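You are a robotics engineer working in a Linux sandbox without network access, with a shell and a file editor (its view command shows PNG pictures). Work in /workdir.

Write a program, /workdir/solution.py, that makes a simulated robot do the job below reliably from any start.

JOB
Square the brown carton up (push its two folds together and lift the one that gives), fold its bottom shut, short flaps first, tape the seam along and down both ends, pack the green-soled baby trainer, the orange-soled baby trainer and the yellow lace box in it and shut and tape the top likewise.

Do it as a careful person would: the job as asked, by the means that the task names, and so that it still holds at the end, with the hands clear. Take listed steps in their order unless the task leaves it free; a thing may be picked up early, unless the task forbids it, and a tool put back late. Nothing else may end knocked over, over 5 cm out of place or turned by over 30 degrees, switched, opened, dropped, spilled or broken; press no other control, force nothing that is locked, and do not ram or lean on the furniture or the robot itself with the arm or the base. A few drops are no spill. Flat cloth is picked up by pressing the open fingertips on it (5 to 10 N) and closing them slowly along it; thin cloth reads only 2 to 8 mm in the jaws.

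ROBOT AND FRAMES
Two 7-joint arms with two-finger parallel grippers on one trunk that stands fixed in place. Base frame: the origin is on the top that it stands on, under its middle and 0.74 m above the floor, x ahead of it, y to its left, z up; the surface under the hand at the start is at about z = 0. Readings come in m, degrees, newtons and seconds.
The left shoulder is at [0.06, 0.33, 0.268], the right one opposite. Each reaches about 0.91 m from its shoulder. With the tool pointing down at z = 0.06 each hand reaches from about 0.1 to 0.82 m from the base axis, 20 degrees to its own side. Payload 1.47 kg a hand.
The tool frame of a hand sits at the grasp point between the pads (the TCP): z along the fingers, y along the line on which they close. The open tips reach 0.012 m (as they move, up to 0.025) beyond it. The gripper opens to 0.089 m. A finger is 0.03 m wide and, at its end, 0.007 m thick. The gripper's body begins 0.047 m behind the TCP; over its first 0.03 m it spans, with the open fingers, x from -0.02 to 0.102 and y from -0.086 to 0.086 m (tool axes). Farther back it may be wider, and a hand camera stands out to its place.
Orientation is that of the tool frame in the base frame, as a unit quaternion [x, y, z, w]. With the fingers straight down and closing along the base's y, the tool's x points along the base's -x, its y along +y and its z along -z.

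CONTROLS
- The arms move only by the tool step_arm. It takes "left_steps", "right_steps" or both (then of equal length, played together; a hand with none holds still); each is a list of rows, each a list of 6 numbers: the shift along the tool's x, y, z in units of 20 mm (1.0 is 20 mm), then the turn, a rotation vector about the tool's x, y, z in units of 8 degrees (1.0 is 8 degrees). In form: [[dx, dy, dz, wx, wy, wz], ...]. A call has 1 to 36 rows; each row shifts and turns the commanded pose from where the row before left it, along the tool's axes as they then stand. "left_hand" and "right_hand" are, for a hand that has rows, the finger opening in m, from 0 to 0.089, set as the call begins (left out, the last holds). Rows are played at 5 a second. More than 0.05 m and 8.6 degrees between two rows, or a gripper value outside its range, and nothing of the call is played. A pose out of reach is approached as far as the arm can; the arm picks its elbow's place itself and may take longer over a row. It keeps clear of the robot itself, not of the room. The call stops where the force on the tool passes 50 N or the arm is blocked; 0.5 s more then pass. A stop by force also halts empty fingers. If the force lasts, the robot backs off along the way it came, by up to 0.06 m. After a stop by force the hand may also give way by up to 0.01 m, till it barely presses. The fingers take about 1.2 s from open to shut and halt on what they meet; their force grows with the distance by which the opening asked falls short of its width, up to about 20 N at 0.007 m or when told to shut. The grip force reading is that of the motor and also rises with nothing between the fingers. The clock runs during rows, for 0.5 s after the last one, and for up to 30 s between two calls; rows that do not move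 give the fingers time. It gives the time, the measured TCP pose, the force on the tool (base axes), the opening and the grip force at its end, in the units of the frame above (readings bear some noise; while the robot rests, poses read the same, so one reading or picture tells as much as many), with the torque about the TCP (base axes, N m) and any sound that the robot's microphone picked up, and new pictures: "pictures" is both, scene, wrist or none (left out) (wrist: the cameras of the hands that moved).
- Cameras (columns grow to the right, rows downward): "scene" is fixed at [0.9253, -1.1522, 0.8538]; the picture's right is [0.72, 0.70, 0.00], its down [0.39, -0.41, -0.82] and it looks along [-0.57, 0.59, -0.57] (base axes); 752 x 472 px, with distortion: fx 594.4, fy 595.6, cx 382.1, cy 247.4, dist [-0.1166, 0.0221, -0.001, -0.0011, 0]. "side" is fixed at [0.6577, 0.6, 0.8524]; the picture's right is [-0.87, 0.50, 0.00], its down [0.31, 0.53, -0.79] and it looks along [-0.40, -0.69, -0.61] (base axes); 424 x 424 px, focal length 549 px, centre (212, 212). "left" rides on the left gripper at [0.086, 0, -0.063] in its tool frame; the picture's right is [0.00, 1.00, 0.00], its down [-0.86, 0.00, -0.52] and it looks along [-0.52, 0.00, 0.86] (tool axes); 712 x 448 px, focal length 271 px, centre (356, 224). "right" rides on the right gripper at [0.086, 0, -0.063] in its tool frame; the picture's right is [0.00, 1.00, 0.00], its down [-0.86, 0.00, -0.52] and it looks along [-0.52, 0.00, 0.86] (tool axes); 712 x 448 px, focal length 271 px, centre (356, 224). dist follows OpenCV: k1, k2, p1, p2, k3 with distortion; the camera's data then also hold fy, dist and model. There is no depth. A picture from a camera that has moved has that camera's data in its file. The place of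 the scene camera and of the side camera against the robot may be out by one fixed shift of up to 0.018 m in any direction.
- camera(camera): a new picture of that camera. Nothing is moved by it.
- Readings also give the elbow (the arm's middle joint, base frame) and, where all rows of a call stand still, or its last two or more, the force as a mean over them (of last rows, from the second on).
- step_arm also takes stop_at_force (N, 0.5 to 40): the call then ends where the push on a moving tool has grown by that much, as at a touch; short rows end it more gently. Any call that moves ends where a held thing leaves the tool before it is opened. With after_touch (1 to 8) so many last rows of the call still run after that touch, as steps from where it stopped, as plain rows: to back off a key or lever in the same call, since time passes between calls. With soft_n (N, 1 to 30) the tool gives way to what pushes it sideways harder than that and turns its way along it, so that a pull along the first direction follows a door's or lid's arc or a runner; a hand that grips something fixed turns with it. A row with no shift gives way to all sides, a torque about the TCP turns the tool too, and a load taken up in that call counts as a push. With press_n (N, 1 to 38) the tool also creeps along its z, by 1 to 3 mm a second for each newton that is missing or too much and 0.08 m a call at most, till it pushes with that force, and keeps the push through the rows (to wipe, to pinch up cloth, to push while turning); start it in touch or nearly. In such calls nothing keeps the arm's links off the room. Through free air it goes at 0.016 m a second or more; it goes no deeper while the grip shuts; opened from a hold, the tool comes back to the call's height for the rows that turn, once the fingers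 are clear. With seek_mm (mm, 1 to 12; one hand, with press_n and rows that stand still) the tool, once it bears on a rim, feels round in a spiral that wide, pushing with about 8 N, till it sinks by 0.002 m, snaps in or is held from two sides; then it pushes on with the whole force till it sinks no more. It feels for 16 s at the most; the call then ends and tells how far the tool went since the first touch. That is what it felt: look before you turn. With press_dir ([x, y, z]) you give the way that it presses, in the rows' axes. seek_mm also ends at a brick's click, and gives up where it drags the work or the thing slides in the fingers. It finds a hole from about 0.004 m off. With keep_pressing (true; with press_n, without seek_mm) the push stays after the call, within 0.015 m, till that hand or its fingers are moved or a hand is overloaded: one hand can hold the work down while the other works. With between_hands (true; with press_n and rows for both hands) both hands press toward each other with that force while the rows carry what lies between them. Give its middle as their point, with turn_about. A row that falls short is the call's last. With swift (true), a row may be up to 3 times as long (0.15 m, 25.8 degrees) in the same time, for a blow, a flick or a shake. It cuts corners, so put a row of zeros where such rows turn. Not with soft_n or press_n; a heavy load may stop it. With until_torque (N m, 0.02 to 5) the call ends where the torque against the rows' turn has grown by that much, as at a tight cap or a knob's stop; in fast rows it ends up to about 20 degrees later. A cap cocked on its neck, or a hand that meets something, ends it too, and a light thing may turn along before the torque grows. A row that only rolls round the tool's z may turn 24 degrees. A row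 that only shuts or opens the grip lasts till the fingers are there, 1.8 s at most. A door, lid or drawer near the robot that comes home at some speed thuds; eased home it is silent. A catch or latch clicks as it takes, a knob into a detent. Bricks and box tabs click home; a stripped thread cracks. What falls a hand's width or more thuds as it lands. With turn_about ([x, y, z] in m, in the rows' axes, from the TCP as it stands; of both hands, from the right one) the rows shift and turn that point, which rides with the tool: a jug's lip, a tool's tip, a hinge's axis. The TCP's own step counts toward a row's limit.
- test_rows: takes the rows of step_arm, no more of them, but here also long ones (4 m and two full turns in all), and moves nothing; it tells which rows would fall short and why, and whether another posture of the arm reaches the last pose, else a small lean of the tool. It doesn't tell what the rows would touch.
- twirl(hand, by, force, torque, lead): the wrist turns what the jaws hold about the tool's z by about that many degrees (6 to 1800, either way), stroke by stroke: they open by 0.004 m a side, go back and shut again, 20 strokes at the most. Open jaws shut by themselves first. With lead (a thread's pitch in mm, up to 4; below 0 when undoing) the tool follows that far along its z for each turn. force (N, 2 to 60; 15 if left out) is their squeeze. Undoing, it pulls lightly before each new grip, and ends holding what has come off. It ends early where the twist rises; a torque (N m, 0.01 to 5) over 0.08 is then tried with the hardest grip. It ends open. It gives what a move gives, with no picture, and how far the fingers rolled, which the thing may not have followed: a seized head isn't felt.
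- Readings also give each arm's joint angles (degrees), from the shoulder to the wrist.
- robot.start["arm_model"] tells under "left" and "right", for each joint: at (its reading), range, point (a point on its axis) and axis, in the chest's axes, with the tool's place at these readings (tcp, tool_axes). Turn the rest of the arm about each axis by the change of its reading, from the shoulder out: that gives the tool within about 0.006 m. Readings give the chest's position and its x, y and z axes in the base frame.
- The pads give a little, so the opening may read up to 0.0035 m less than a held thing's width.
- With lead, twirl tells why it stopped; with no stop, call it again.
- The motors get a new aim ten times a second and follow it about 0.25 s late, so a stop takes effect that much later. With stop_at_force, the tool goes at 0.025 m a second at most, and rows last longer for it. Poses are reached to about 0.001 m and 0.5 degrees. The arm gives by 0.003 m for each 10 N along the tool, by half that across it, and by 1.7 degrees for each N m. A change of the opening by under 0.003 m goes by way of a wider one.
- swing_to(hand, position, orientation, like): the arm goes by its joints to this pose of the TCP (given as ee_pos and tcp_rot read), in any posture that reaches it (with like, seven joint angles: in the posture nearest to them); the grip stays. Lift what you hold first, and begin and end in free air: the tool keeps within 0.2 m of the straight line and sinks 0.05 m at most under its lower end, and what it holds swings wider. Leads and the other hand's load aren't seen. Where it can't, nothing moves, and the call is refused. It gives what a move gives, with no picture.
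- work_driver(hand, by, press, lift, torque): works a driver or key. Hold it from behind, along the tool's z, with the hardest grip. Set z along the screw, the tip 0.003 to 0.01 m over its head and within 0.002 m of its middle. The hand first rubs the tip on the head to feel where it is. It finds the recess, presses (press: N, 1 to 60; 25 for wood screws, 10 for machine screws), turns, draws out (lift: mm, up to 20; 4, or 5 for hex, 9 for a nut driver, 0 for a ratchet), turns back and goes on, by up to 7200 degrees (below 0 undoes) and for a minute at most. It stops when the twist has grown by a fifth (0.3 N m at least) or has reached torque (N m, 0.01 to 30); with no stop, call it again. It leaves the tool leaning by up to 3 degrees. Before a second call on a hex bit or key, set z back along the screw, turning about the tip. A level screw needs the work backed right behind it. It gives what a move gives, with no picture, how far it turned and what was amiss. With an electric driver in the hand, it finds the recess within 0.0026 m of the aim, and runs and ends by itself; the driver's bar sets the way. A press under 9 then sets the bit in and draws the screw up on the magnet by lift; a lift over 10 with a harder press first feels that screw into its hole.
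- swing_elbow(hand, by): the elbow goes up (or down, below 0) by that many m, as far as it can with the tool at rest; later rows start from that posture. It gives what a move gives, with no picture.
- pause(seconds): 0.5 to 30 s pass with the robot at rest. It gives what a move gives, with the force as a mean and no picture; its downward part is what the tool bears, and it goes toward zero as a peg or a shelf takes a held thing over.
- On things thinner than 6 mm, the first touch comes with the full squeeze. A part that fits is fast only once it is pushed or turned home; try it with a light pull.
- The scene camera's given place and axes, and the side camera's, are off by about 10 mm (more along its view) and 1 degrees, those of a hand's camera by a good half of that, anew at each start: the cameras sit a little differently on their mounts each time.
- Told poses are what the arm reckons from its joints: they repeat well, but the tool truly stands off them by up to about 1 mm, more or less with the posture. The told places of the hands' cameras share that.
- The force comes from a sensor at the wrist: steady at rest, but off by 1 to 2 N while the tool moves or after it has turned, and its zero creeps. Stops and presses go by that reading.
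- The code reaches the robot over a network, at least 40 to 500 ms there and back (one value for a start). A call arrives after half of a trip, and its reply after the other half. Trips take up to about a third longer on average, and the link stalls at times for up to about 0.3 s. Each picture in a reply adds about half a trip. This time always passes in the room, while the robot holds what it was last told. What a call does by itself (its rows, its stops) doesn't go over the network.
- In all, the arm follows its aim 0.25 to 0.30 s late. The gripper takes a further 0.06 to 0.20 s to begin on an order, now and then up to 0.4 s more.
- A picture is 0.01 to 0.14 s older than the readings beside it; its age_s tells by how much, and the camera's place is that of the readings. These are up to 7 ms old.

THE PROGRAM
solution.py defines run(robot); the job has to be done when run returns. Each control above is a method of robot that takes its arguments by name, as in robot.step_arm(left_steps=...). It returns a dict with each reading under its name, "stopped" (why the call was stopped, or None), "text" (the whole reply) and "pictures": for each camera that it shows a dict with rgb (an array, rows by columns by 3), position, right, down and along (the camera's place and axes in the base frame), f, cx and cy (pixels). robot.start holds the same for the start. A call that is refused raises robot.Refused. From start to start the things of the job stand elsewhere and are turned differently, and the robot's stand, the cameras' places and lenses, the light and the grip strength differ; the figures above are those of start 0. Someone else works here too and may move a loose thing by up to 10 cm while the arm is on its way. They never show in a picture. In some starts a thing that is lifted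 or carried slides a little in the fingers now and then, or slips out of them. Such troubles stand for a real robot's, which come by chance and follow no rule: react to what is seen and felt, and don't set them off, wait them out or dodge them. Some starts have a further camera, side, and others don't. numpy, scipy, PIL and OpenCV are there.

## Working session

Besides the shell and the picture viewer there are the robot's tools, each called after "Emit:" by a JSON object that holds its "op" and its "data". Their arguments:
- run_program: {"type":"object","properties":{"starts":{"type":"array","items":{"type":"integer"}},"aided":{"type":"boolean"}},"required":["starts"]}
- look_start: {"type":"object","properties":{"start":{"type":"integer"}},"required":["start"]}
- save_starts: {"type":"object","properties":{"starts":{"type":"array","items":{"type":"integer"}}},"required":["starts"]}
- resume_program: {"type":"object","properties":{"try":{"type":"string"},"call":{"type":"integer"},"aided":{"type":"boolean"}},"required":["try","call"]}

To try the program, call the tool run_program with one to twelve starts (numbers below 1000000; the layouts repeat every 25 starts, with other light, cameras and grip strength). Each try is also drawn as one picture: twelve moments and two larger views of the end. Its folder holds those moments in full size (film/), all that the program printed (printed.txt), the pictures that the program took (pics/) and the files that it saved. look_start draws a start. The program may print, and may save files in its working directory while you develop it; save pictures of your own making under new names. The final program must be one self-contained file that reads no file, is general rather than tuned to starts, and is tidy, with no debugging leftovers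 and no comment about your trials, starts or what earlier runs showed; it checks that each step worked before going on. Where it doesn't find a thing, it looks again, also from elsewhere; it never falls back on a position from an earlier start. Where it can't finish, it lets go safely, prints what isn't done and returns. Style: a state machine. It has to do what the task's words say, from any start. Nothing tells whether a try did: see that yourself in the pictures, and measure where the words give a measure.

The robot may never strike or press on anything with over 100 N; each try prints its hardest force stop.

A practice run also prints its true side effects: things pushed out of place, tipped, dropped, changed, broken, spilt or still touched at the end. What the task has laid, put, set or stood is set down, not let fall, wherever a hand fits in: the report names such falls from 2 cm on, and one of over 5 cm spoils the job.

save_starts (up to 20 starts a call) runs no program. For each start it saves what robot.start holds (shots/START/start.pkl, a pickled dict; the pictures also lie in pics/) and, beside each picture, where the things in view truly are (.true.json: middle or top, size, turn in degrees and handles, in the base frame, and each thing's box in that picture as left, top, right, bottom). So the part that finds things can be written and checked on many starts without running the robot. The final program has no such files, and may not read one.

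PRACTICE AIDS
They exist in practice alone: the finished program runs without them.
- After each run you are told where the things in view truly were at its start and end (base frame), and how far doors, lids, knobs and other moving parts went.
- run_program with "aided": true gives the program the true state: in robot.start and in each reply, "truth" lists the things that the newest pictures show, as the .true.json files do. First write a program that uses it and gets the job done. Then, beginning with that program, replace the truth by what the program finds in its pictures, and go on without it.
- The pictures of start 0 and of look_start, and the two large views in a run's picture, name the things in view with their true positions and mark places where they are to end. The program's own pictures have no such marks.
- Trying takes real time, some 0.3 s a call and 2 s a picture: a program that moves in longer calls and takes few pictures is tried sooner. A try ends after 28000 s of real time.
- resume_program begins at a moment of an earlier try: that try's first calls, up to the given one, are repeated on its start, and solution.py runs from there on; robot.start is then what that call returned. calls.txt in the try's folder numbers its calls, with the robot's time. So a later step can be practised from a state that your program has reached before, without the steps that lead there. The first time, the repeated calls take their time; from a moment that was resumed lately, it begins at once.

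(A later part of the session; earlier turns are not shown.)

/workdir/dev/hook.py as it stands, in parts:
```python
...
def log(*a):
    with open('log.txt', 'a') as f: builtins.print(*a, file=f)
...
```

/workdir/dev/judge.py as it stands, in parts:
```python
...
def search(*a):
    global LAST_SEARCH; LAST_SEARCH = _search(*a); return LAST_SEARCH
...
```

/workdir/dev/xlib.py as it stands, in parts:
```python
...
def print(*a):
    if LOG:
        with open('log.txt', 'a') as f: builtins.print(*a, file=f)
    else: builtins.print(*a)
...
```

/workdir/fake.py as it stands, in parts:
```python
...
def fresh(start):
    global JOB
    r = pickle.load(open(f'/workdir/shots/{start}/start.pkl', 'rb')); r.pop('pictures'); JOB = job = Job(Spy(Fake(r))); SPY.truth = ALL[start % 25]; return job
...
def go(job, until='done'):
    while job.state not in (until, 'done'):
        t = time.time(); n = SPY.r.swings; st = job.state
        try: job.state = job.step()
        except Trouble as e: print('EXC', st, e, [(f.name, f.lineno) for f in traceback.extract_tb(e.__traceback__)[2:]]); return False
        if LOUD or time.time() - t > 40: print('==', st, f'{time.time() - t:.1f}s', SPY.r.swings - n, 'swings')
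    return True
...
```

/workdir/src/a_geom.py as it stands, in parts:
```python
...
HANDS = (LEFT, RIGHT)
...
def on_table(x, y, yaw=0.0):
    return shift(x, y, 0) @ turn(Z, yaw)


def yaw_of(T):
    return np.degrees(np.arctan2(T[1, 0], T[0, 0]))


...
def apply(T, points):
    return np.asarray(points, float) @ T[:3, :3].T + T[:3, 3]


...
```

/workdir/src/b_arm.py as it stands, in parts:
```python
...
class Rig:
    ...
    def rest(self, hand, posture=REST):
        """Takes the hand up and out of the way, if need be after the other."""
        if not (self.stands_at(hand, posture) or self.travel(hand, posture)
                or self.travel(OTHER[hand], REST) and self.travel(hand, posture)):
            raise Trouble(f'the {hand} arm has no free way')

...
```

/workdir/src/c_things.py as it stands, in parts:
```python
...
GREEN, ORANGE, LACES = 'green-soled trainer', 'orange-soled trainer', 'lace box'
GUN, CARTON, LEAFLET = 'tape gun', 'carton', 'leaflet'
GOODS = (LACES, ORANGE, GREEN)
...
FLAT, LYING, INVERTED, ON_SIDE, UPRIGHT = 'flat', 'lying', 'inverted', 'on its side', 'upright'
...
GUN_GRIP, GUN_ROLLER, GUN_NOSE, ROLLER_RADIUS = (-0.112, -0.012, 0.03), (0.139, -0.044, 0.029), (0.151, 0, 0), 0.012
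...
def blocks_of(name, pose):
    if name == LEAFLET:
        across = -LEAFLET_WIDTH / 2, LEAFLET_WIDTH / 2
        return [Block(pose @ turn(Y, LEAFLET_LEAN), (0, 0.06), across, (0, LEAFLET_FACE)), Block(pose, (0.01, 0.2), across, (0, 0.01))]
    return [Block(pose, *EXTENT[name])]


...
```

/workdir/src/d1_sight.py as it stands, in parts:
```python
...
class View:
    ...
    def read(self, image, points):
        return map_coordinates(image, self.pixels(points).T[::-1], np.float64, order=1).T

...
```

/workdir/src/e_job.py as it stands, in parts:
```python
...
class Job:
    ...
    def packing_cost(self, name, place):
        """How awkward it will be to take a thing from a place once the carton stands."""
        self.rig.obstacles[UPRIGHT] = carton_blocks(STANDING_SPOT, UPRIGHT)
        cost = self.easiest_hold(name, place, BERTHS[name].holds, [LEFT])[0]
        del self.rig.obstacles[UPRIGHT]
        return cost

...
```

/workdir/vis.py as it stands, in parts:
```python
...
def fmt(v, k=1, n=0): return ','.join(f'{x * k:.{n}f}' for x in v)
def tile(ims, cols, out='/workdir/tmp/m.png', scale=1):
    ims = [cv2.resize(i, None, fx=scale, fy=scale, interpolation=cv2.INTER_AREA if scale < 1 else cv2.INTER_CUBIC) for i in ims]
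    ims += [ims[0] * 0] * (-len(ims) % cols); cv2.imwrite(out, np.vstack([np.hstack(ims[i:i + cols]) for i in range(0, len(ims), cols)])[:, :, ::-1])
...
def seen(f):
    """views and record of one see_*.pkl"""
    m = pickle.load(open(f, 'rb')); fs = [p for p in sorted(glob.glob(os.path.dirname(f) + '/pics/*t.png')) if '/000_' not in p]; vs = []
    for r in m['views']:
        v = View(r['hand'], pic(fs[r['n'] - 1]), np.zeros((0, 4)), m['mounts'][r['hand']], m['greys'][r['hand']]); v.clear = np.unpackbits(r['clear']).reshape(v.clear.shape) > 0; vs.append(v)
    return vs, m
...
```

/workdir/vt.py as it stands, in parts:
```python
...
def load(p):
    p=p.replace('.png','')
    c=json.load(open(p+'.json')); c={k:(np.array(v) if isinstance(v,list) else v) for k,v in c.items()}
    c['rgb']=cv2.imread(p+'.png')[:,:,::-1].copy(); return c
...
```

```bash
cd /workdir && S="13" N=40 ./lg 'held tape|HELD|see tape' ; S=11 N=70 ./lg '.' >/dev/null; grep -B7 -m1 EXC runs/059_start11/log.txt | cut -c1-250; grep -n -B6 "EXC \['pack'" runs/059_start11/log.txt | cut -c1-250; sed -n 588,597p runs/059_start13/calls.txt
```

```text
# runs/059_start13
    see tape g  266,-644 4 s0.94 q0.98 e 2,-3,1  
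    see tape g  264,-646 4 s0.96 q1.00 e 1,-5,1  
    held tape  take_hold 1,-0,0 w22.1
    held tape  take_gun 3,-1,-5 w22.1
    HELD tape  hold_flaps 6,0,-5 w22.1
    HELD tape  rolled 6,1,-6 w22.1
    HELD tape  rolled 6,2,-5 w22.1
    HELD tape  rolled 7,-0,-6 w22.1
    HELD tape  rolled 6,-2,-5 w22.5
    HELD tape  lay_gun_down 7,-1,-5 w22.1
    see tape g  268,-646 3 s0.96 q0.99 e 0,-5,0  
    see tape g  268,-646 3 s0.98 q0.99 e 0,-5,0  
    held tape  take_hold 1,-0,-0 w22.1
    held tape  take_gun 3,-0,-6 w22.1
    held tape  hold_flaps 3,-0,-6 w22.1
    held tape  rolled 3,2,-7 w22.1
    held tape  rolled 2,1,-6 w22.1
    held tape  rolled 3,1,-5 w22.1
    held tape  rolled 3,-1,-5 w22.5
== clear_bench t=31 call 22
  23 st l 309,352,358 F 0,-0,0 w79 | 
  27 st l 164,-28,144 F 0,-0,0 w79 | 
    see orange  161,-28 1 s0.69 q0.83 e 3,-1,-0  
  29 st l 166,-27,44 F 0,0,0 w80 | 
  30 st l 164,-28,46 F -3,1,5 w35 | 
  31 st l 165,-28,62 F 0,-0,0 w0 |  stopped in row 3 (left hand): the held thing left the tool; the commanded pose is now the measured one
EXC ['clear_bench', 'set_aside', 'pick', 'follow'] a move of the left hand was cut short
257-  383 st l 256,99,370 F 0,-0,-0 w66 | 
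258-  387 st l 201,241,133 F 0,-0,-0 w66 | 
259-    see lace b  201,242 -90 s0.86 q1.00 e -1,-0,-0  
260-  389 st l 202,242,33 F 1,1,3 w66 | 
261-  390 st l 202,242,34 F 1,-1,4 w43 | 
262-  391 st l 200,242,132 F 0,0,-0 w0 |  stopped in row 7 (left hand): the held thing left the tool; the commanded pose is now the measured one
263:EXC ['pack', 'set_aside', 'pick', 'follow'] a move of the left hand was cut short
--
280-    see lace b  191,242 91 s0.88 q1.00 e 1,0,-0  
281-  423 st l 192,242,33 F 0,1,3 w66 | 
282-  424 st l 192,241,34 F -0,-1,5 w43 | 
283-  425 st l 192,242,133 F 0,-0,-0 w42 | 
284-    held lace  pick 2,6,-2 w41.9
285-  428 sw l 260,174,281 F -0,-0,0 w0 |  heard: thud stopped (left hand): the held thing left the tool; the commanded pose is now the measured one
286:EXC ['pack', 'set_aside', 'lay_down', 'ready_alone', 'ready', '<genexpr>', 'travel', '<genexpr>', 'swing'] the left arm was stopped on its way
--
359-  541 st l 255,99,370 F 0,-0,0 w79 | 
360-  545 st l 330,200,144 F 0,0,-0 w79 | 
361-    see green-  320,219 120 s0.79 q0.87 e 1,-2,-0  
362-  547 st l 330,202,44 F 0,0,-0 w79 | 
363-  548 st l 330,202,44 F 0,0,0 w41 | 
364-  549 st l 331,200,120 F 0,-0,0 w0 |  stopped in row 7 (left hand): the held thing left the tool; the commanded pose is now the measured one
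365:EXC ['pack', 'pick', 'follow'] a move of the left hand was cut short
588 1173.3 s step_arm
589 1174.5 s step_arm
590 1174.7 s camera
591 1177.0 s step_arm
592 1178.9 s step_arm
593 1181.7 s swing_to
594 1184.1 s swing_to
595 1185.3 s swing_to
596 1187.1 s swing_to
597 1192.8 s step_arm
```

View /workdir/runs/059_start13/film.png

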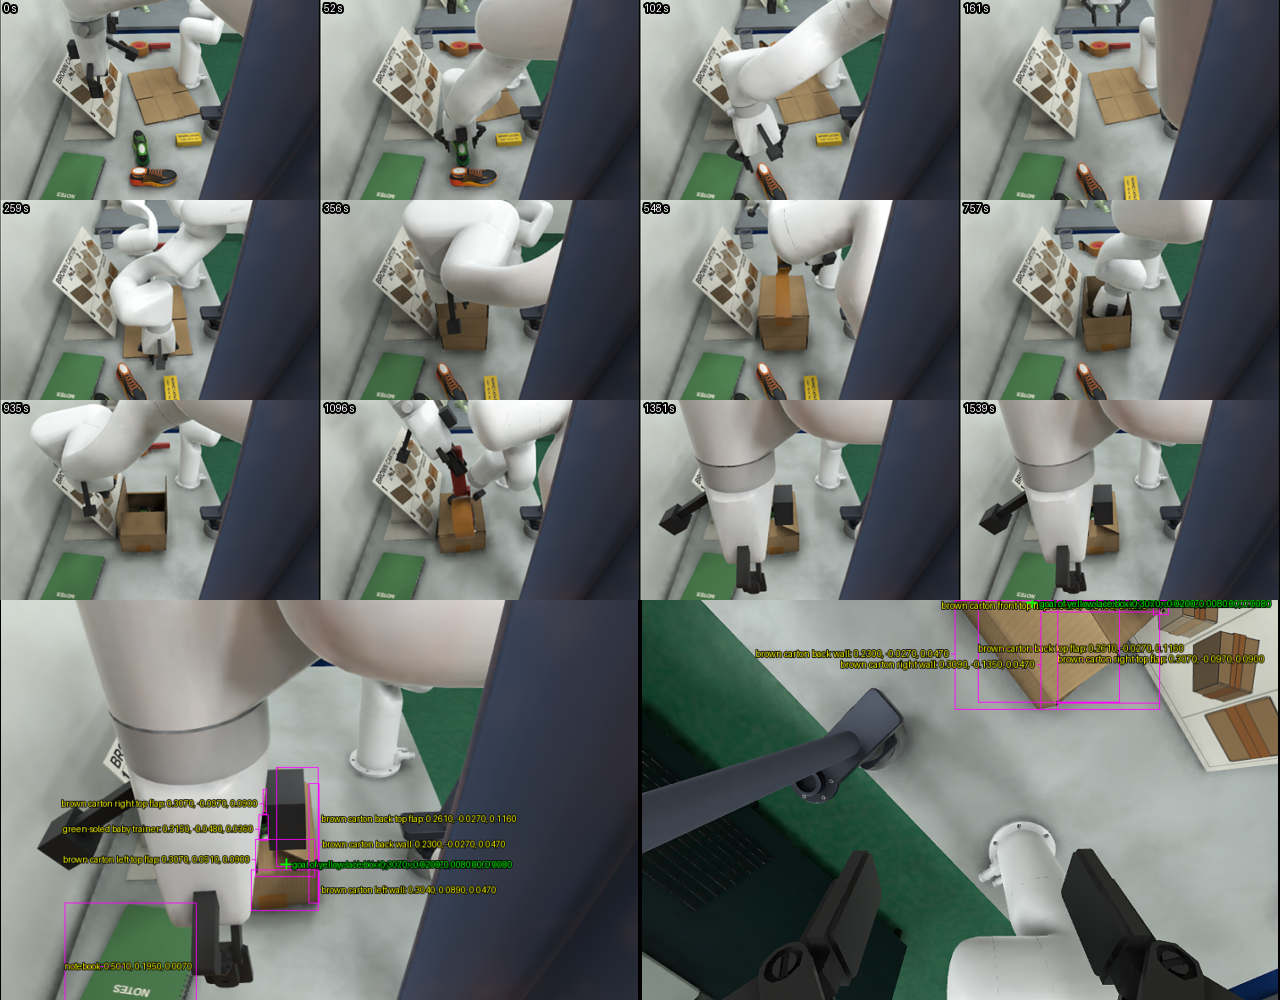

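```bash
cd /workdir && awk '/== tape_last_end/{c++} c==2' runs/059_start13/log.txt | cut -c1-120 | sed -n '14,32p'; cat fake.py; cat tmp/all.py par
```

```text
  584 st r 298,-378,192 F 0,-4,-4 w22 | 
  585 st r 298,-378,192 F 0,-5,-4 w22 | 
  586 st r 298,-378,177 F 0,-5,-4 w22 | 
  587 st r 298,-378,163 F 1,-4,-4 w22 | 
  588 st r 298,-378,148 F 0,-4,-4 w22 | 
  589 st r 297,-393,148 F 0,0,-4 w22 | 
    held tape  rolled 3,-1,-5 w22.5
  591 st r 300,-480,186 F 0,-0,-0 w22 | 
  592 st l 287,-63,230 F -1,-0,-1 w89 | 
== put_gun_back t=1179 call 592
  596 sw r 350,-642,442 F 1,1,2 w0 |  heard: thud stopped (right hand): the held thing left the tool; the commanded pose
EXC ['put_gun_back', 'lay_gun_down', 'ready_alone', 'ready', '<genexpr>', 'travel', '<genexpr>', 'swing'] the right arm 
== back_off t=1187 call 596
  597 st r 349,-621,559 F -0,0,0 w0 |  right hand out of reach, approached as far as the arm can: row 25 (row 25: the ar
== free_hands t=1193 call 597
  598 st r 349,-621,558 F 0,0,0 w89 | 
== weigh_up t=1195 call 598
== look_again t=1195 call 598
    see carton upright 308,-24 1 s0.96 q0.89 e 1,-2,0 2,-0,-47,0,-33 
# offline kinematic run: from fake import *; job = recall('041','tape') or fresh(start)
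import glob, json, pickle, sys, time, os
for f in sorted(glob.glob('/workdir/src/*.py')) + ['/workdir/dev/hook.py', '/workdir/dev/judge.py']: exec(compile(open(f).read(), f, 'exec'))
print = builtins.print
def log(*a):
    if LOUD or str(a[0]).startswith(('    plan', 'EXC')): print(*a)
SEEN = set()
def once(k, t):
    if k not in SEEN: SEEN.add(k); print(t)
USUAL = dict(square_up=13, fold_long_flaps=13, hold_flaps=10, pin_short_flaps=9.5, fold_last_flap=10, tip_over=7.5)
_tell = tell
def tell(rig, ways, touching, c, tr, tag=''):
    if c > USUAL.get(tag, 4 if tag else 0): _tell(rig, ways, touching, c, tr, tag)
LOUD = False; VERBOSE = 0; Job.step = _step
def truths(s):
    o = {}
    for f in glob.glob(f'/workdir/shots/{s}/pics/*.true.json'):
        for t in json.load(open(f))['things']: o[t['name']] = t
    return o
class Fake:
    class Refused(Exception): pass
    def __init__(s, reply):
        s.start = dict(reply); s.rep = dict(reply); s.arms = {h: Arm(SIDE[h]) for h in HANDS}; s.cmd = {h: s.arms[h].tool(reply[h + '_joint angles']) for h in HANDS}; s.rep.pop('truth', None); s.swings = 0
    def set(s, h, q):
        T = s.arms[h].tool(q); s.rep.update({h + '_joint angles': q, h + '_ee_pos': T[:3, 3], h + '_tcp_rot': Rotation.from_matrix(T[:3, :3]).as_quat(), 'stopped': None, 'text': ''})
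    def test_rows(s, **a): return dict(text='')
    def camera(s, **a): return dict(s.rep)
    def swing_to(s, hand, like, **a): s.set(hand, np.array(like)); s.cmd[hand] = s.arms[hand].tool(like); s.swings += 1; return dict(s.rep)
    def step_arm(s, **a):
        Qs = {}
        for h in HANDS:
            if h + '_steps' not in a: continue
            path = []
            for r in a[h + '_steps']: s.cmd[h] = s.cmd[h] @ shift(np.array(r[:3]) * .02) @ turn(r[3:], 8); path.append(s.cmd[h])
            Q, miss = s.arms[h].follow(np.array(s.rep[h + '_joint angles'], float), path); Qs[h] = Q[0]; s.set(h, Q[0, -1])
            if h + '_hand' in a:
                names = [f.name for f in traceback.extract_stack()]
                s.rep[h + '_width'] = a[h + '_hand'] or (0.022 if 'take_gun' in names else 0.042 if 'pick' in names else 0)
        for h, Q in Qs.items():
            o, r = (d.min() for d in JOB.rig.clearance(h, Q, [CARTON, GUN, *GOODS] + [LEAFLET] * ('leaflet' in JOB.state))); m = ball_gap(*JOB.rig.balls(h, Q), *JOB.rig.balls(OTHER[h], Qs.get(OTHER[h], np.array(s.rep[OTHER[h] + '_joint angles'])))).min(); lim = s.arms[h].spare_travel(Q).min()
            if o < .042 or r < .006 or m < .018 or lim < 7:
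                f = [f for f in traceback.extract_stack() if 'e_job' in f.filename or 'eyes' in f.filename][-1]; once((f.name, h), f'   !! {f.name}:{f.lineno} {h[0]} own {o*1e3:.0f} room {r*1e3:.0f} mut {m*1e3:.0f} lim {lim:.0f} q {fmt(Q[-1])}')
        if 'touch' in [f.name for f in traceback.extract_stack()]: s.rep['stopped'] = 'as was asked'
        return dict(s.rep)
def force(self, hand):
    f = traceback.extract_stack()[-2]
    return np.zeros(3) if f.line.startswith(('slack =', 'unloaded')) else np.array([0, (35 if f.name == 'square_up' else 9) * SIDE[hand], 30])
Rig.force = force
def roll_on(self, hand, way, normal, *a): self.rig.follow({hand: [shift(normal * .012) @ way[0], *way, shift(normal * .012) @ way[-1]]})
Job.roll_on = roll_on
def recall(run, state, k=0):
    global JOB
    m = pickle.load(open(sorted(glob.glob(f'/workdir/runs/{run}*/mem_*_{state}.pkl'))[k], 'rb')); fake = Fake(m['reply'])
    JOB = job = Job(Spy(fake)); vars(job).update(m['job']); vars(job.eyes).update(m['eyes']); vars(job.rig).update(m['rig']); SPY.truth = m['truth']; fake.cmd = dict(job.rig.aim)
    job.rig.obstacles.update({n: [Block(f, *np.c_[-h, h]) for f, h in g] for n, g in m['obstacles'].items()})
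    return job
def fresh(start):
    global JOB
    r = pickle.load(open(f'/workdir/shots/{start}/start.pkl', 'rb')); r.pop('pictures'); JOB = job = Job(Spy(Fake(r))); SPY.truth = ALL[start % 25]; return job
ALL = pickle.load(open('/workdir/tmp/all_truth.pkl', 'rb')) if os.path.exists('/workdir/tmp/all_truth.pkl') else None
class NoView:
    def __init__(s, hand): s.hand = hand
    def adjust(s, *a): pass
Eyes.view = lambda s, hand: NoView(hand); Eyes.survey = _survey; Eyes.in_carton = lambda *a: True
def find(s, name, *a): s.note(name, s.places[name] if name in s.places else true_place(name)); return True
Eyes.find = find
match_features = table_grey = lambda *a: None; calibrate = lambda *a: dict.fromkeys(HANDS, BASE)
def find_leaflet(*a): T = JOB.eyes.places.get(LEAFLET, true_place(LEAFLET)); return T if T[0, 3] > .2 else None
def share_of(views, colour, P):
    t = SPY.truth['notebook']; N = on_table(*t['centre'][:2], t['yaw']); B = t['centre'][0] < 0; W = apply(inv(on_table(*t['centre'][:2], 180 * B)), P)
    return 1. * ((Block(N, (-.078, .078), (-.105, .105), (-1, 1)).distance(P) > 0.005) & ((W[..., 1] < 0.125) | (P[..., 1] < .38) & (not B)) & (W[..., 0] > -.58) & (norm(W[..., :2] - (0, -.93), axis=-1) > .05))
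def go(job, until='done'):
    while job.state not in (until, 'done'):
        t = time.time(); n = SPY.r.swings; st = job.state
        try: job.state = job.step()
        except Trouble as e: print('EXC', st, e, [(f.name, f.lineno) for f in traceback.extract_tb(e.__traceback__)[2:]]); return False
        if LOUD or time.time() - t > 40: print('==', st, f'{time.time() - t:.1f}s', SPY.r.swings - n, 'swings')
    return True
def show(rig, ways, touching=(CARTON,), tag=''):
    c, tr = _plan(rig, ways, touching); tell(rig, ways, touching, c, tr, tag); return tr

_route = Rig.route
def route(s, h, g, a=0):
    t = time.time(); r = _route(s, h, g, a); e = np.array([s.joints(h), g]); t = time.time() - t
    if r is None and t > .5 or t > 5: once((id(s), JOB.state), ' '.join(map(str, ('    route', h[0], 'none' if r is None else len(r), f'{t:.0f}s', fmt(e[0]), '>', fmt(e[1]), fmt(np.array([*s.clearance(h, e), s.spacing(h, e)]).ravel(), 1000), len(s.load[h])))))
    return r
Rig.route = route

def plot(job):
    e = job.eyes; im = cv2.resize(np.uint8(e.bare_map[::-1, ::-1] * 100 + 155), None, fx=5, fy=5, interpolation=0)[..., None].repeat(3, 2)
    for n, g in [*job.rig.obstacles.items(), ('bench', BENCH)]:
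        for b in g * (n != 'fence'):
            P = apply(b.frame, corners(np.c_[-b.half, b.half])); u = np.int32(np.c_[.45 - P[:, 1], .55 - P[:, 0]] * 500)
            cv2.polylines(im, [cv2.convexHull(u)], True, dict(g=(0, 160, 0), o=(0, 120, 255), b=(255, 150, 150), t=(0, 0, 255)).get(n[0], (0, 0, 0)))
    for y in (.33, -.33): cv2.circle(im, (int((.45 - y) * 500), 245), 32, (0, 0, 0))
    return im
exec(open('fake.py').read())
P=int(os.environ['P']); UNTIL=os.environ.get('UNTIL','square_up'); S=eval(os.environ.get('S','[s for s in range(25) if s not in (0,17)]'))
for s in S[P::2]:
    t=time.time(); job=fresh(s); print('#',s,end=' ',flush=True); ok=go(job,UNTIL)
    if ok and UNTIL=='square_up':
        job.eyes.expect(UPRIGHT,(0,0),STANDING_SPOT); job.state='pack'; ok=go(job,'fold_short_flaps')
    print('ok' if ok else 'FAIL',f'{time.time()-t:.0f}s {SPY.r.swings}',flush=True,end=' ')
#!/bin/bash
cd /workdir; export OMP_NUM_THREADS=1 OPENBLAS_NUM_THREADS=1; for p in 0 1; do cat "$@" | P=$p timeout ${T:-550} python3 -u - > tmp/o$p 2>&1 & done; wait; cat tmp/o0 tmp/o1
```

```bash
cd /workdir && awk '/== hold_flaps/{c++} c==2' runs/059_start13/log.txt | cut -c1-100 | sed -n '8,56p'; cat > snd <<'EOF'
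#!/usr/bin/env python3
# sounds per taping state
import sys,glob,re,os
n=os.environ.get('R') or sorted(os.listdir('/workdir/runs'))[-1][:3]
for d in sorted(glob.glob(f'/workdir/runs/{n}*')):
    o='';st=''
    for l in open(d+'/log.txt'):
        if l.startswith('=='):
            st=l.split()[1]
            if st.startswith('tape_'): o+=(' || ' if 'first' in st else ' | ')
        m=re.search(r'heard: ([a-z, ]*)',l)
        if m: o+=''.join(dict(rip='.',snap='S',thud='T').get(w.strip().split(' ')[0],'?') for w in m[1].split(','))
    print(d.split('_')[-1],o)
EOF
chmod +x snd; ./snd; R=057 ./snd
```

```text
  525 st l 288,-90,191 F -1,-0,-1 w88 | 
  526 st l 289,-91,113 F 0,-2,10 w90 | 
  527 st l 289,-91,112 F 0,0,11 w90 | 
  528 st l 289,-91,112 F -0,2,16 w90 | 
  529 st l 289,-91,112 F -1,2,19 w90 | 
  530 st l 288,-91,111 F -1,4,23 w90 | 
  531 st l 288,-91,111 F -1,3,27 w90 | 
    held tape  hold_flaps 3,-0,-6 w22.1
== tape_first_end t=1068 call 532
  533 st r 281,118,293 F 0,0,-4 w22 | 
  534 st r 282,111,294 F 0,0,-4 w22 | 
  535 st r 282,104,293 F 0,2,-4 w22 | 
  536 st r 282,100,293 F 0,2,-4 w22 | 
  537 st r 282,97,294 F 0,3,-4 w22 | 
  538 st r 282,96,293 F 0,4,-4 w22 | 
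  539 st r 282,96,308 F 0,4,-4 w22 | 
  540 st r 282,96,323 F 0,4,-4 w22 | 
  541 st r 282,95,338 F 0,4,-5 w22 | 
  542 st r 282,115,337 F 0,-0,-4 w22 | 
    held tape  rolled 3,2,-7 w22.1
  544 st r 282,102,372 F 0,0,-4 w22 | 
  545 st r 283,94,372 F 0,-0,-4 w22 | 
  546 st r 282,94,365 F 0,0,-4 w22 | 
  547 st r 283,94,363 F 0,0,-4 w22 | 
  548 st r 282,94,363 F 0,1,2 w22 | 
  549 st r 283,94,362 F 0,1,3 w22 | 
  550 st r 284,68,363 F 0,1,5 w22 | 
  551 st r 283,68,375 F 0,0,-4 w22 | 
    held tape  rolled 2,1,-6 w22.1
== tape_seam t=1100 call 552
  553 st l 288,-90,136 F -2,-1,-0 w88 |  stopped in row 3 (left hand): the held thing left the tool;
  554 st l 287,-88,149 F -1,-0,-1 w88 | 
  555 st l 287,-88,149 F -1,-0,-1 w0 | 
  556 st l 163,-96,223 F -0,0,-1 w0 | 
  557 st r 283,67,371 F 0,0,-2 w22 | 
  558 st r 283,67,364 F 0,0,-1 w22 | 
  559 st r 284,67,363 F 0,0,2 w22 | 
  560 st r 284,67,363 F 0,0,4 w22 | 
  561 st r 284,68,363 F 0,0,6 w22 | 
  562 st r 285,37,363 F -0,1,7 w22 | 
  563 st r 286,-3,364 F 0,1,4 w22 | 
  564 st r 287,-44,363 F -0,1,5 w22 | 
  565 st r 288,-85,361 F 0,1,4 w22 | 
  566 st r 289,-126,358 F 1,1,3 w22 | 
  567 st r 291,-167,354 F 1,0,4 w22 | 
  568 st r 292,-206,350 F 1,1,4 w22 | 
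  569 st r 291,-207,364 F 1,0,-2 w22 | 
    held tape  rolled 3,1,-5 w22.1
  571 st r 297,-395,227 F 0,1,-4 w22 | 
start10 
start11  || .. | .......... | ...ST || .S...S || ..S...
start12 
start13  || .... | .......... | ...S ||  |  | T
start16  || ..... | .......... | ...S || ... | .......... | ..S..S
start2  || .... | .......... | ...S
start22  || ... | .......... | ...S || ..S..... | .......... | ..S..S
start4 
start6 
start8  || ..... | .......... | ...S || 
start1  || ..... | .......... | ...S
start3  || ..... | .......... | ...S || .S.. | .......... | ...S..S
start6 
start7  || .... | .......... | ...S || .S.... | .......... | ...S..S
```

```bash
cd /workdir && cat vis.py | head -50; ls runs/059_start13/see_*htape*; ls runs/059_start13/film; S=13 ./lg 'see carton'
```

```text
# offline vision helpers: from vis import *
import glob, json, pickle, sys, time, os, builtins
for f in sorted(glob.glob('/workdir/src/*.py')): exec(compile(open(f).read(), f, 'exec'))
np.set_printoptions(precision=3, suppress=True, linewidth=200)
TRUE_NAME = {GREEN: 'green-soled baby trainer', ORANGE: 'orange-soled baby trainer', LACES: 'yellow lace box', GUN: 'red tape gun', CARTON: 'brown carton', LEAFLET: 'leaflet'}
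def pic(p):
    c = {k: (np.array(v) if isinstance(v, list) else v) for k, v in json.load(open(p[:-4] + '.json')).items()}
    c['rgb'] = cv2.imread(p)[:, :, ::-1].copy(); return c
def truths(s):
    o = {}
    for f in glob.glob(f'/workdir/shots/{s % 25}/pics/*.true.json'):
        for t in json.load(open(f))['things']: o[t['name']] = t
    return o
def tplace(tr, name):
    t = tr[TRUE_NAME.get(name, name)]; T = on_table(*t['centre'][:2], t['yaw'])
    return T @ turn(Z, 90) if name in (GREEN, ORANGE, CARTON) else T @ turn(Z, 90) @ shift(-0.0965, 0, 0) if name == LEAFLET else T
def pproj(c, P):
    d = np.asarray(P) - c['position']; z = np.maximum(d @ c['along'], 1e-3); return np.stack([c['cx'] + c['f'] * (d @ c['right']) / z, c['cy'] + c['f'] * (d @ c['down']) / z], -1) - .5
def fmt(v, k=1, n=0): return ','.join(f'{x * k:.{n}f}' for x in v)
def tile(ims, cols, out='/workdir/tmp/m.png', scale=1):
    ims = [cv2.resize(i, None, fx=scale, fy=scale, interpolation=cv2.INTER_AREA if scale < 1 else cv2.INTER_CUBIC) for i in ims]
    ims += [ims[0] * 0] * (-len(ims) % cols); cv2.imwrite(out, np.vstack([np.hstack(ims[i:i + cols]) for i in range(0, len(ims), cols)])[:, :, ::-1])
def ortho(c, T, xr, yr, res):
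    x, y = np.meshgrid(np.arange(*xr, res), np.arange(yr[1], yr[0], -res)); uv = pproj(c, apply(T, np.stack([x, y, 0 * x], -1))).astype(np.float32)
    return cv2.remap(c['rgb'], uv[..., 0], uv[..., 1], cv2.INTER_CUBIC)
HC = shift(0.086, 0, -0.063) @ turn(Y, -31.16) @ turn(Z, 90)
def view(p, mounts=None, grey=None, width=OPEN):
    c = pic(p); h = LEFT if 'left' in p else RIGHT; T = shift(c['position']); T[:3, :3] = np.column_stack([c[a] for a in ('right', 'down', 'along')])
    fb = finger_balls(width); balls = np.vstack([np.c_[apply(T @ inv(HC), fb[:, :3]), fb[:, 3]]] + [np.array(chain(0, r, (x, y, .03), (x, y, z)))[:, 1:] for x, y, z, r in ((.06, .33, .3, .055), (.06, -.33, .3, .055), (0, 0, .7, .018))])
    return View(h, c, balls, mounts[h] if mounts else BASE, np.full(3, 160.) if grey is None else grey[h])
def grey_of(views):
    px = np.vstack([cv2.blur(v.rgb, (5, 5))[v.clear][::7] for v in views]).astype(float) + 1; g = np.full(3, 160.)
    for lim in (1.4, 1.12, 1.08): r = px / g; g = np.median(px[(r.max(1) < lim * r.min(1)) & (r.min(1) > 0.55)], 0)
    return g
def err(T, R): E = inv(R) @ T; return f'{fmt(E[:2, 3], 1000, 1)} {yaw_of(E):.1f}'
def draw(v, parts, colour):
    im = v.rgb.copy(); im[~v.clear] //= 2; e = v.edge_distance(colour); im[np.abs(e) < .5] = (0, 0, 255)
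    for u in v.pixels(v.outline(parts) @ np.vstack(parts)): cv2.circle(im, tuple(int(round(k)) for k in u), 1, (0, 255, 255), -1)
    return im
def survey_of(s):
    vs=[view(f) for f in sorted(glob.glob(f'/workdir/runs/034_start{s}/pics/*t.png'))]; pairs=match_features(vs); M=calibrate(pairs); G={h:grey_of([v for v in vs if v.hand==h]) for h in HANDS}
    for v in vs: v.adjust(M[v.hand],G[v.hand])
    return vs, json.load(open(f'/workdir/runs/034_start{s}/truth.json')), pairs, M, G
def calib(run):
    fs=[f for f in sorted(glob.glob(f'/workdir/runs/{run}/pics/*t.png'))][:10]; vs=[view(f) for f in fs]; pairs=match_features(vs); M=calibrate(pairs); G={h:table_grey([v for v in vs if v.hand==h]) for h in HANDS}
    for v in vs: v.adjust(M[v.hand],G[v.hand])
    return vs,pairs,M,G
def seen(f):
    """views and record of one see_*.pkl"""
    m = pickle.load(open(f, 'rb')); fs = [p for p in sorted(glob.glob(os.path.dirname(f) + '/pics/*t.png')) if '/000_' not in p]; vs = []
runs/059_start13/see_0213_htape.pkl
runs/059_start13/see_0215_htape.pkl
runs/059_start13/see_0236_htape.pkl
runs/059_start13/see_0247_htape.pkl
runs/059_start13/see_0255_htape.pkl
runs/059_start13/see_0271_htape.pkl
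runs/059_start13/see_0286_htape.pkl
runs/059_start13/see_0293_htape.pkl
runs/059_start13/see_0510_htape.pkl
runs/059_start13/see_0512_htape.pkl
runs/059_start13/see_0532_htape.pkl
runs/059_start13/see_0543_htape.pkl
runs/059_start13/see_0552_htape.pkl
runs/059_start13/see_0570_htape.pkl
runs/059_start13/see_0590_htape.pkl
00_0s.png
01_52s.png
02_102s.png
03_161s.png
04_259s.png
05_356s.png
06_548s.png
07_757s.png
08_935s.png
09_1096s.png
10_1351s.png
11_1539s.png
# runs/059_start13
    see carton flat 181,-175 13 s0.85 q0.92 e -0,1,0  
    see carton flat 182,-180 13 s0.81 q0.88 e 0,-4,0  
    see carton flat 229,-7 0 s0.82 q0.95 e -0,-3,0  
    see carton flat 232,-2 0 s0.84 q0.93 e 0,-4,0  
    see carton lying 231,-36 1 s0.95 q0.89 e 0,-0,1 -3 
    see carton inverted 276,-35 -1 s0.85 q0.87 e 2,-0,-0 -3,1,3,1,0 
    see carton inverted 276,-36 -2 s0.84 q0.83 e 1,0,-0 -3,-0,2,0,0 
    see carton inverted 279,-35 1 s0.87 q0.86 e 1,0,-0 -2,-0,-3,0,-1 
    see carton inverted 277,-33 1 s0.95 q0.90 e 1,-0,0 -3,0,1,0,2 
    see carton inverted 277,-32 1 s0.95 q0.90 e 1,0,0 -3,-0,1,0,2 
    see carton on its side 274,-40 2 s0.93 q0.91 e -1,-4,0 4 
    see carton upright 267,-35 1 s0.91 q0.89 e 2,0,0 3,1,3,0,1 
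    see carton upright 266,-35 1 s0.90 q0.93 e 1,0,0 3,1,3,0,1 
    see carton upright 270,-34 -0 s0.87 q0.92 e 2,1,-0 3,1,3,-0,1 
    see carton upright 274,-34 -0 s0.87 q0.91 e 2,1,0 3,1,3,0,1 
    see carton upright 272,-29 -4 s0.85 q0.95 e -0,1,-0 1,1,-1,0,2 
    see carton upright 273,-30 -4 s0.81 q0.92 e 1,-0,-0 1,-0,-0,0,1 
    see carton upright 285,-29 2 s0.94 q0.99 e 1,0,0 2,-0,9,0,-2 
    see carton upright 308,-24 1 s0.96 q0.89 e 1,-2,0 2,-0,-47,0,-33 
    see carton upright 308,-23 2 s0.96 q0.91 e 1,-1,0 2,0,-47,0,-4 
    see carton upright 308,-23 1 s0.96 q0.94 e 1,-0,0 2,0,-47,0,-36 
    see carton upright 308,-23 1 s0.96 q0.93 e 2,-0,0 3,0,-44,0,-34 
    see carton upright 308,-24 2 s0.96 q0.90 e 1,-1,0 2,0,-47,0,-1 
    see carton upright 308,-23 1 s0.96 q0.92 e 1,-1,0 2,-0,-47,0,-34 
```

```bash
cd /workdir && python3 - <<'EOF'
from vis import *
ims=[]
for n in (215,236,247,286,510,512,532,543,570,590):
    r=seen(f'runs/059_start13/see_{n:04d}_htape.pkl'); v=r[0][0]
    im=v.rgb[0:300,206:506].copy(); cv2.putText(im,str(n),(5,20),0,.6,(255,0,0),2); ims.append(im)
tile(ims,5)
EOF
```

```text
(no output)
```

View /workdir/tmp/m.png

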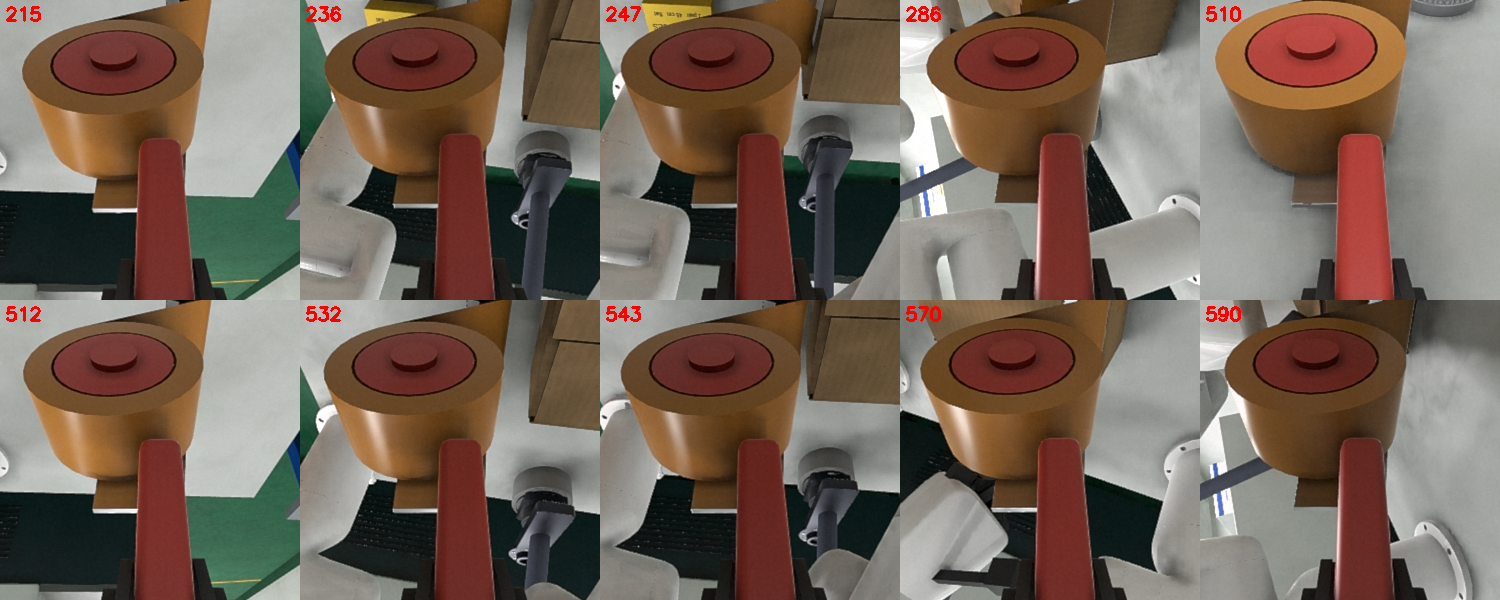

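View /workdir/runs/059_start13/film/09_1096s.png

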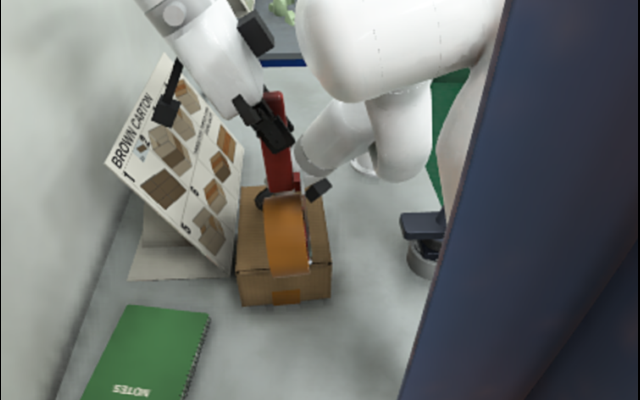

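```bash
cd /workdir && cat > tmp/gunpos.py <<'EOF'
from vis import *
for d in sorted(glob.glob('runs/'+os.environ.get('R','059')+'*')):
  for f in sorted(glob.glob(d+'/see_*htape.pkl')):
    m=pickle.load(open(f,'rb')); tr=m['truth']
    if m['state'] not in ('hold_flaps','tape_first_end','tape_seam','tape_last_end'): continue
    c=(np.array(tr['brown carton']['centre'])+tr['brown carton back wall']['centre'])/2; dd=np.array(tr['brown carton left wall']['centre'])-tr['brown carton right wall']['centre']
    C=on_table(c[0],c[1],np.degrees(np.arctan2(dd[1],dd[0]))-90); E=inv(m['places'][CARTON])@C
    e=apply(inv(m['T']),tr['red tape gun']['centre'])-(-.002,.005,.029)
    r=apply(inv(C)@m['T'],np.array(GUN_ROLLER)+e*(1,1,2.24))
    print(d[-7:],m['state'][:9],m['stance'][:3],'carton err',fmt(E[:2,3],1000),f'{yaw_of(E):.0f}','roller',fmt(r,1000),'e',fmt(e,1000),'tilt',tr['red tape gun']['tilt'],[round(tr[k]['now']) for k in sorted(tr) if ('top' if m['stance']==UPRIGHT else 'bottom') in k and 'now' in tr[k]])
EOF
R=059_start13 python3 - < tmp/gunpos.py;  R=059_start16 python3 - < tmp/gunpos.py
```

```text
start13 hold_flap inv carton err -2,-1 -0 roller -12,159,126 e 6,0,-5 tilt 93 [90, 90, 90, 90]
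start13 tape_firs inv carton err -2,-1 0 roller -12,138,153 e 6,1,-6 tilt 94 [90, 90, 90, 90]
start13 tape_firs inv carton err -2,-1 -0 roller -10,81,195 e 6,2,-5 tilt 93 [90, 90, 90, 90]
start13 tape_seam inv carton err -3,1 -0 roller -10,-105,195 e 7,-0,-6 tilt 93 [90, 90, 90, 90]
start13 tape_last inv carton err -1,1 -0 roller -11,-139,111 e 6,-2,-5 tilt 91 [90, 90, 90, 90]
start13 hold_flap upr carton err -1,-0 -0 roller -12,157,54 e 3,-0,-6 tilt 94 [90, 90, 90, 90]
start13 tape_firs upr carton err -0,-1 -0 roller -14,136,81 e 3,2,-7 tilt 94 [90, 90, 90, 90]
start13 tape_firs upr carton err -0,-1 -0 roller -14,79,121 e 2,1,-6 tilt 94 [90, 90, 90, 90]
start13 tape_seam upr carton err -1,1 -0 roller -8,-106,119 e 3,1,-5 tilt 93 [81, 52, 89, 90]
start13 tape_last upr carton err 21,6 6 roller -45,-135,38 e 3,-1,-5 tilt 91 [90, 55, 90, 90]
start16 hold_flap inv carton err -1,0 -0 roller -6,156,129 e 3,-1,-3 tilt 92 [90, 90, 90, 90]
start16 tape_firs inv carton err -1,-0 -0 roller -4,137,157 e 3,1,-2 tilt 92 [90, 90, 90, 90]
start16 tape_firs inv carton err -1,-0 -0 roller -5,79,195 e 2,0,-3 tilt 92 [90, 90, 90, 90]
start16 tape_seam inv carton err -1,2 -0 roller -5,-107,194 e 3,1,-3 tilt 92 [90, 90, 90, 90]
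start16 tape_last inv carton err -1,2 -0 roller -6,-139,114 e 3,-1,-4 tilt 90 [90, 90, 90, 90]
start16 hold_flap upr carton err -0,1 -0 roller -6,155,55 e 2,-1,-2 tilt 92 [90, 90, 90, 90]
start16 tape_firs upr carton err 0,-0 -0 roller -6,137,82 e 2,0,-2 tilt 92 [90, 90, 90, 90]
start16 tape_firs upr carton err 0,-0 -0 roller -7,79,121 e 2,1,-3 tilt 92 [90, 90, 90, 90]
start16 tape_seam upr carton err -1,1 -0 roller -5,-106,120 e 3,1,-3 tilt 92 [90, 90, 90, 90]
start16 tape_last upr carton err -1,1 -0 roller -6,-137,38 e 2,-1,-3 tilt 90 [90, 90, 90, 90]
```

```bash
cd /workdir && cat > tmp/hist.py <<'EOF'
import pickle,glob,os,re
for d in sorted(glob.glob('runs/'+os.environ['R'])):
  for name in os.environ['N'].split():
    last=None; o=[]
    for f in sorted(glob.glob(d+'/*_0*.pkl'),key=lambda f:f.split('_')[2]):
        t=next((t for k,t in pickle.load(open(f,'rb'))['truth'].items() if name in k),None)
        if t and (last is None or max(abs(a-b) for a,b in zip(t['centre'],last))>.004): last=t['centre']; o.append(f"{int(f.split('_')[2])}:{[round(v*1000) for v in last]}y{t['yaw']:.0f}t{t['tilt']}".replace(' ',''))
    print(d[5:],name,*o)
EOF
R=059_start11 N="orange lace green gun" python3 - < tmp/hist.py; R=059_start2 N="lace" python3 - < tmp/hist.py; grep -A4 -B2 ' 412 st' runs/059_start2/log.txt | cut -c1-120; ls runs/059_start11/film
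```

```text
059_start11 orange 0:[158,-27,29]y-89t0 31:[246,-47,29]y-114t0 62:[245,-46,129]y-114t0 67:[380,341,129]y-119t0 72:[380,342,32]y-119t2 521:[382,343,132]y-117t2 525:[247,-9,237]y-179t20 535:[225,-14,35]y-178t4 638:[233,-21,35]y-175t3
059_start11 lace 0:[109,213,13]y-54t0 103:[206,160,132]y-54t0 107:[200,241,113]y-90t0 112:[201,241,13]y-90t0 391:[191,243,13]y-89t0 426:[186,244,111]y-90t4 428:[246,193,13]y-84t0 464:[247,192,114]y-84t0 471:[219,-240,113]y-30t0 476:[219,-240,13]y-30t0 494:[221,-240,113]y-30t0 498:[290,23,216]y-90t20 506:[324,23,20]y-91t0 535:[331,22,20]y-91t0 638:[336,23,20]y-88t0
059_start11 green 0:[220,189,29]y-11t0 81:[219,188,129]y-11t1 85:[318,218,129]y30t1 90:[319,218,29]y30t0 584:[320,215,129]y32t0 588:[281,-66,228]y179t4 594:[281,-67,36]y179t1 638:[291,-70,36]y-177t1 688:[290,-66,36]y-176t1
059_start11 gun 0:[140,-569,29]y-1t0 254:[313,-575,237]y-172t92 274:[260,143,276]y108t92 285:[261,138,301]y118t92 293:[263,83,339]y131t93 314:[275,-153,336]y98t92 315:[283,-290,282]y95t90 330:[282,-293,206]y95t90 332:[286,-378,229]y95t90 339:[313,-574,237]y179t92 344:[141,-570,29]y-2t0 655:[312,-579,236]y-174t93 674:[272,138,200]y110t93 685:[271,134,226]y125t93 686:[272,132,234]y122t93 688:[272,125,364]y123t93 698:[307,-578,230]y-178t97 703:[148,-572,29]y-3t0 739:[319,-580,237]y177t93 758:[267,142,200]y109t93 769:[267,139,226]y123t93
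059_start2 lace 0:[21,210,13]y4t0 91:[244,146,132]y2t1 98:[345,-381,113]y-91t1 103:[345,-380,13]y-91t0 414:[291,-397,20]y-56t90
  410 st l 345,-361,128 F 0,0,-0 w66 | 
    see lace b  345,-380 -91 s0.95 q1.00 e 0,-0,-0  
  412 st l 344,-363,33 F -0,0,7 w68 | 
  413 st l 345,-362,28 F 0,0,-0 w0 | 
  414 st l 345,-362,28 F 0,0,0 w88 | 
EXC ['pack', 'pick', 'take_hold', 'check_hold', 'check_hold'] the lace box is not in the hand
== back_off t=807 call 414
00_0s.png
01_47s.png
02_109s.png
03_168s.png
04_241s.png
05_338s.png
06_518s.png
07_717s.png
08_888s.png
09_1039s.png
10_1301s.png
11_1488s.png
```

```bash
cd /workdir && cat > tmp/pm.py <<'EOF'
exec(open('fake.py').read())
P=int(os.environ['P'])
job=fresh(3); go(job,'clear_bench'); rig=job.rig
for n in (*GOODS,CARTON,GUN): rig.obstacles.pop(n)
rig.obstacles[LEAFLET]=blocks_of(LEAFLET,on_table(.383,-.23))
for h in HANDS: rig.rest(h)
for name in ([LACES],[ORANGE,GREEN])[P]:
  print(name)
  yaws=(0,45,90,135) if name==LACES else (-135,-90,-45,0,45,90,135,180)
  print('     ',*[f'{y:<8}' for y in yaws])
  for x in np.arange(.40,.13,-.04):
    print(f'{x:.2f} ',*[''.join(str(int(min(job.packing_cost(name,on_table(x,y,yaw)),9))) for y in np.arange(.38,.11,-.04))+' ' for yaw in yaws],flush=True)
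EOF
./par tmp/pm.py; python3 - <<'EOF'
import pickle
A=pickle.load(open('/workdir/tmp/all_truth.pkl','rb'))
for s in range(25):
    t=A[s]; print(s,*[f"{k[:3]} {t[k]['centre'][0]*1e3:.0f},{t[k]['centre'][1]*1e3:.0f},{t[k]['yaw']+90*('train' in k):.0f}" for k in ('yellow lace box','orange-soled baby trainer','green-soled baby trainer','notebook','leaflet','brown carton')],sep=' | ')
EOF
```

```text
lace box
      0        45       90       135     
0.40  0000000  0000000  0000000  0000000 
0.36  0000000  1000000  0000000  0001000 
0.32  0000009  7000000  2101210  0000003 
0.28  0000009  9001000  9851643  1000054 
0.24  1221009  9355531  9996997  6521096 
0.20  9865419  9999996  9999999  9985299 
0.16  9999859  9999999  9999979  9999699 
orange-soled trainer
      -135     -90      -45      0        45       90       135      180     
0.40  0000009  0000000  0000000  0000000  1000000  9000000  1000000  1101000 
0.36  1110009  0000089  0000000  0000002  1000000  9000000  0110000  2211003 
0.32  1222109  2210199  0000007  0000009  2000100  9232110  2221014  3311009 
0.28  9998529  9972199  1110029  0000009  6122100  9786524  8765437  7765319 
0.24  9999969  9998499  9863149  3443209  8787652  9999969  9999959  9999789 
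0.20  9999998  9999999  9997569  9998649  9999996  9999999  9999999  9999999 
0.16  9999999  9999999  9999999  9999979  9999999  9999999  9999999  9999999 
green-soled trainer
      -135     -90      -45      0        45       90       135      180     
0.40  2000000  9000000  1001010  3321105  1000009  0000009  0000100  1111100 
0.36  2000000  9000002  3455431  8986529  5541009  0000099  0000009  1111110 
0.32  1000000  9111223  7999989  9999969  9997219  1000099  0000019  0001129 
0.28  2000000  9858979  9999999  9999999  9999739  9610099  0000039  1222109 
0.24  4111110  9999999  9999999  9999999  9999999  9962199  1123349  2222109 
0.20  9999974  9999999  9999999  9999999  9999999  9997299  8998359  9996119 
0.16  9999999  9999999  9999999  9999999  9999993  9999989  9999979  9999819 
0 | yel 250,-601,-8 | ora 208,-503,24 | gre -10,-635,142 | not -201,-695,170 | lea -185,-230,90 | bro 218,-284,102
1 | yel 100,83,-81 | ora 227,104,153 | gre 217,288,212 | not 501,295,-10 | lea 485,-170,-90 | bro 126,-95,-90
2 | yel 21,210,4 | ora 213,80,1 | gre 209,188,15 | not 501,295,-10 | lea 464,-180,-79 | bro 188,-124,-101
3 | yel 22,170,8 | ora 146,99,-80 | gre 179,233,-4 | not 501,295,-10 | lea 485,-170,-90 | bro 126,-95,-90
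4 | yel 24,221,48 | ora 252,65,174 | gre 187,161,6 | not 501,295,-10 | lea 477,-259,-85 | bro 154,-104,-99
5 | yel 50,116,153 | ora 245,89,217 | gre 247,282,162 | not 501,295,-10 | lea 496,-154,-97 | bro 200,-123,-103
6 | yel 37,223,-134 | ora 182,148,-30 | gre 171,301,94 | not 501,295,-10 | lea 419,-164,-81 | bro 145,-77,-72
7 | yel 65,165,0 | ora 248,116,205 | gre 210,310,-16 | not 501,295,-10 | lea 490,-222,-91 | bro 226,-113,-100
8 | yel 48,157,-70 | ora 141,178,98 | gre 273,218,202 | not 501,245,-10 | lea 485,-220,-90 | bro 126,-145,-90
9 | yel 60,138,-124 | ora 247,154,157 | gre 224,294,24 | not 501,295,-10 | lea 474,-144,-93 | bro 239,-58,-88
10 | yel 59,221,-113 | ora 234,115,177 | gre 217,262,152 | not 501,295,-10 | lea 485,-170,-90 | bro 126,-95,-90
11 | yel 109,213,-54 | ora 158,-27,1 | gre 220,189,79 | not 501,195,-10 | lea 440,-206,-88 | bro 217,-229,-87
12 | yel 22,162,-124 | ora 248,164,-74 | gre 155,219,86 | not 501,295,-10 | lea 434,-106,-95 | bro 167,-110,-85
13 | yel 117,47,-179 | ora 251,193,179 | gre 290,70,-82 | not 501,195,-10 | lea 482,-192,-90 | bro 181,-176,-77
14 | yel 71,173,-46 | ora 206,110,4 | gre 251,258,-81 | not 501,295,-10 | lea 485,-170,-90 | bro 126,-95,-90
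15 | yel 77,146,-162 | ora 239,74,165 | gre 275,224,17 | not 501,295,-10 | lea 508,-220,-88 | bro 155,-128,-122
16 | yel -1,170,175 | ora 206,110,4 | gre 206,308,92 | not 501,295,-10 | lea 485,-170,-90 | bro 126,-95,-90
17 | yel 289,-590,-23 | ora 56,-485,178 | gre 102,-622,232 | not -201,-695,170 | lea -185,-230,90 | bro 242,-302,89
18 | yel 61,132,169 | ora 150,-13,193 | gre 204,160,16 | not 501,195,-10 | lea 460,-304,-96 | bro 180,-201,-95
19 | yel 97,188,2 | ora 260,75,161 | gre 237,273,72 | not 501,295,-10 | lea 485,-170,-90 | bro 126,-95,-90
20 | yel 0,184,-150 | ora 206,110,4 | gre 183,231,231 | not 501,295,-10 | lea 485,-170,-90 | bro 126,-95,-90
21 | yel 63,218,109 | ora 236,103,202 | gre 184,246,115 | not 501,295,-10 | lea 485,-170,-90 | bro 126,-95,-90
22 | yel -3,214,-99 | ora 161,111,5 | gre 168,215,5 | not 501,295,-10 | lea 499,-90,-87 | bro 150,-134,-94
23 | yel 1,141,175 | ora 225,76,155 | gre 265,221,236 | not 501,295,-10 | lea 485,-170,-90 | bro 126,-95,-90
24 | yel 29,116,-2 | ora 206,60,4 | gre 196,211,-79 | not 501,245,-10 | lea 485,-220,-90 | bro 126,-145,-90
```

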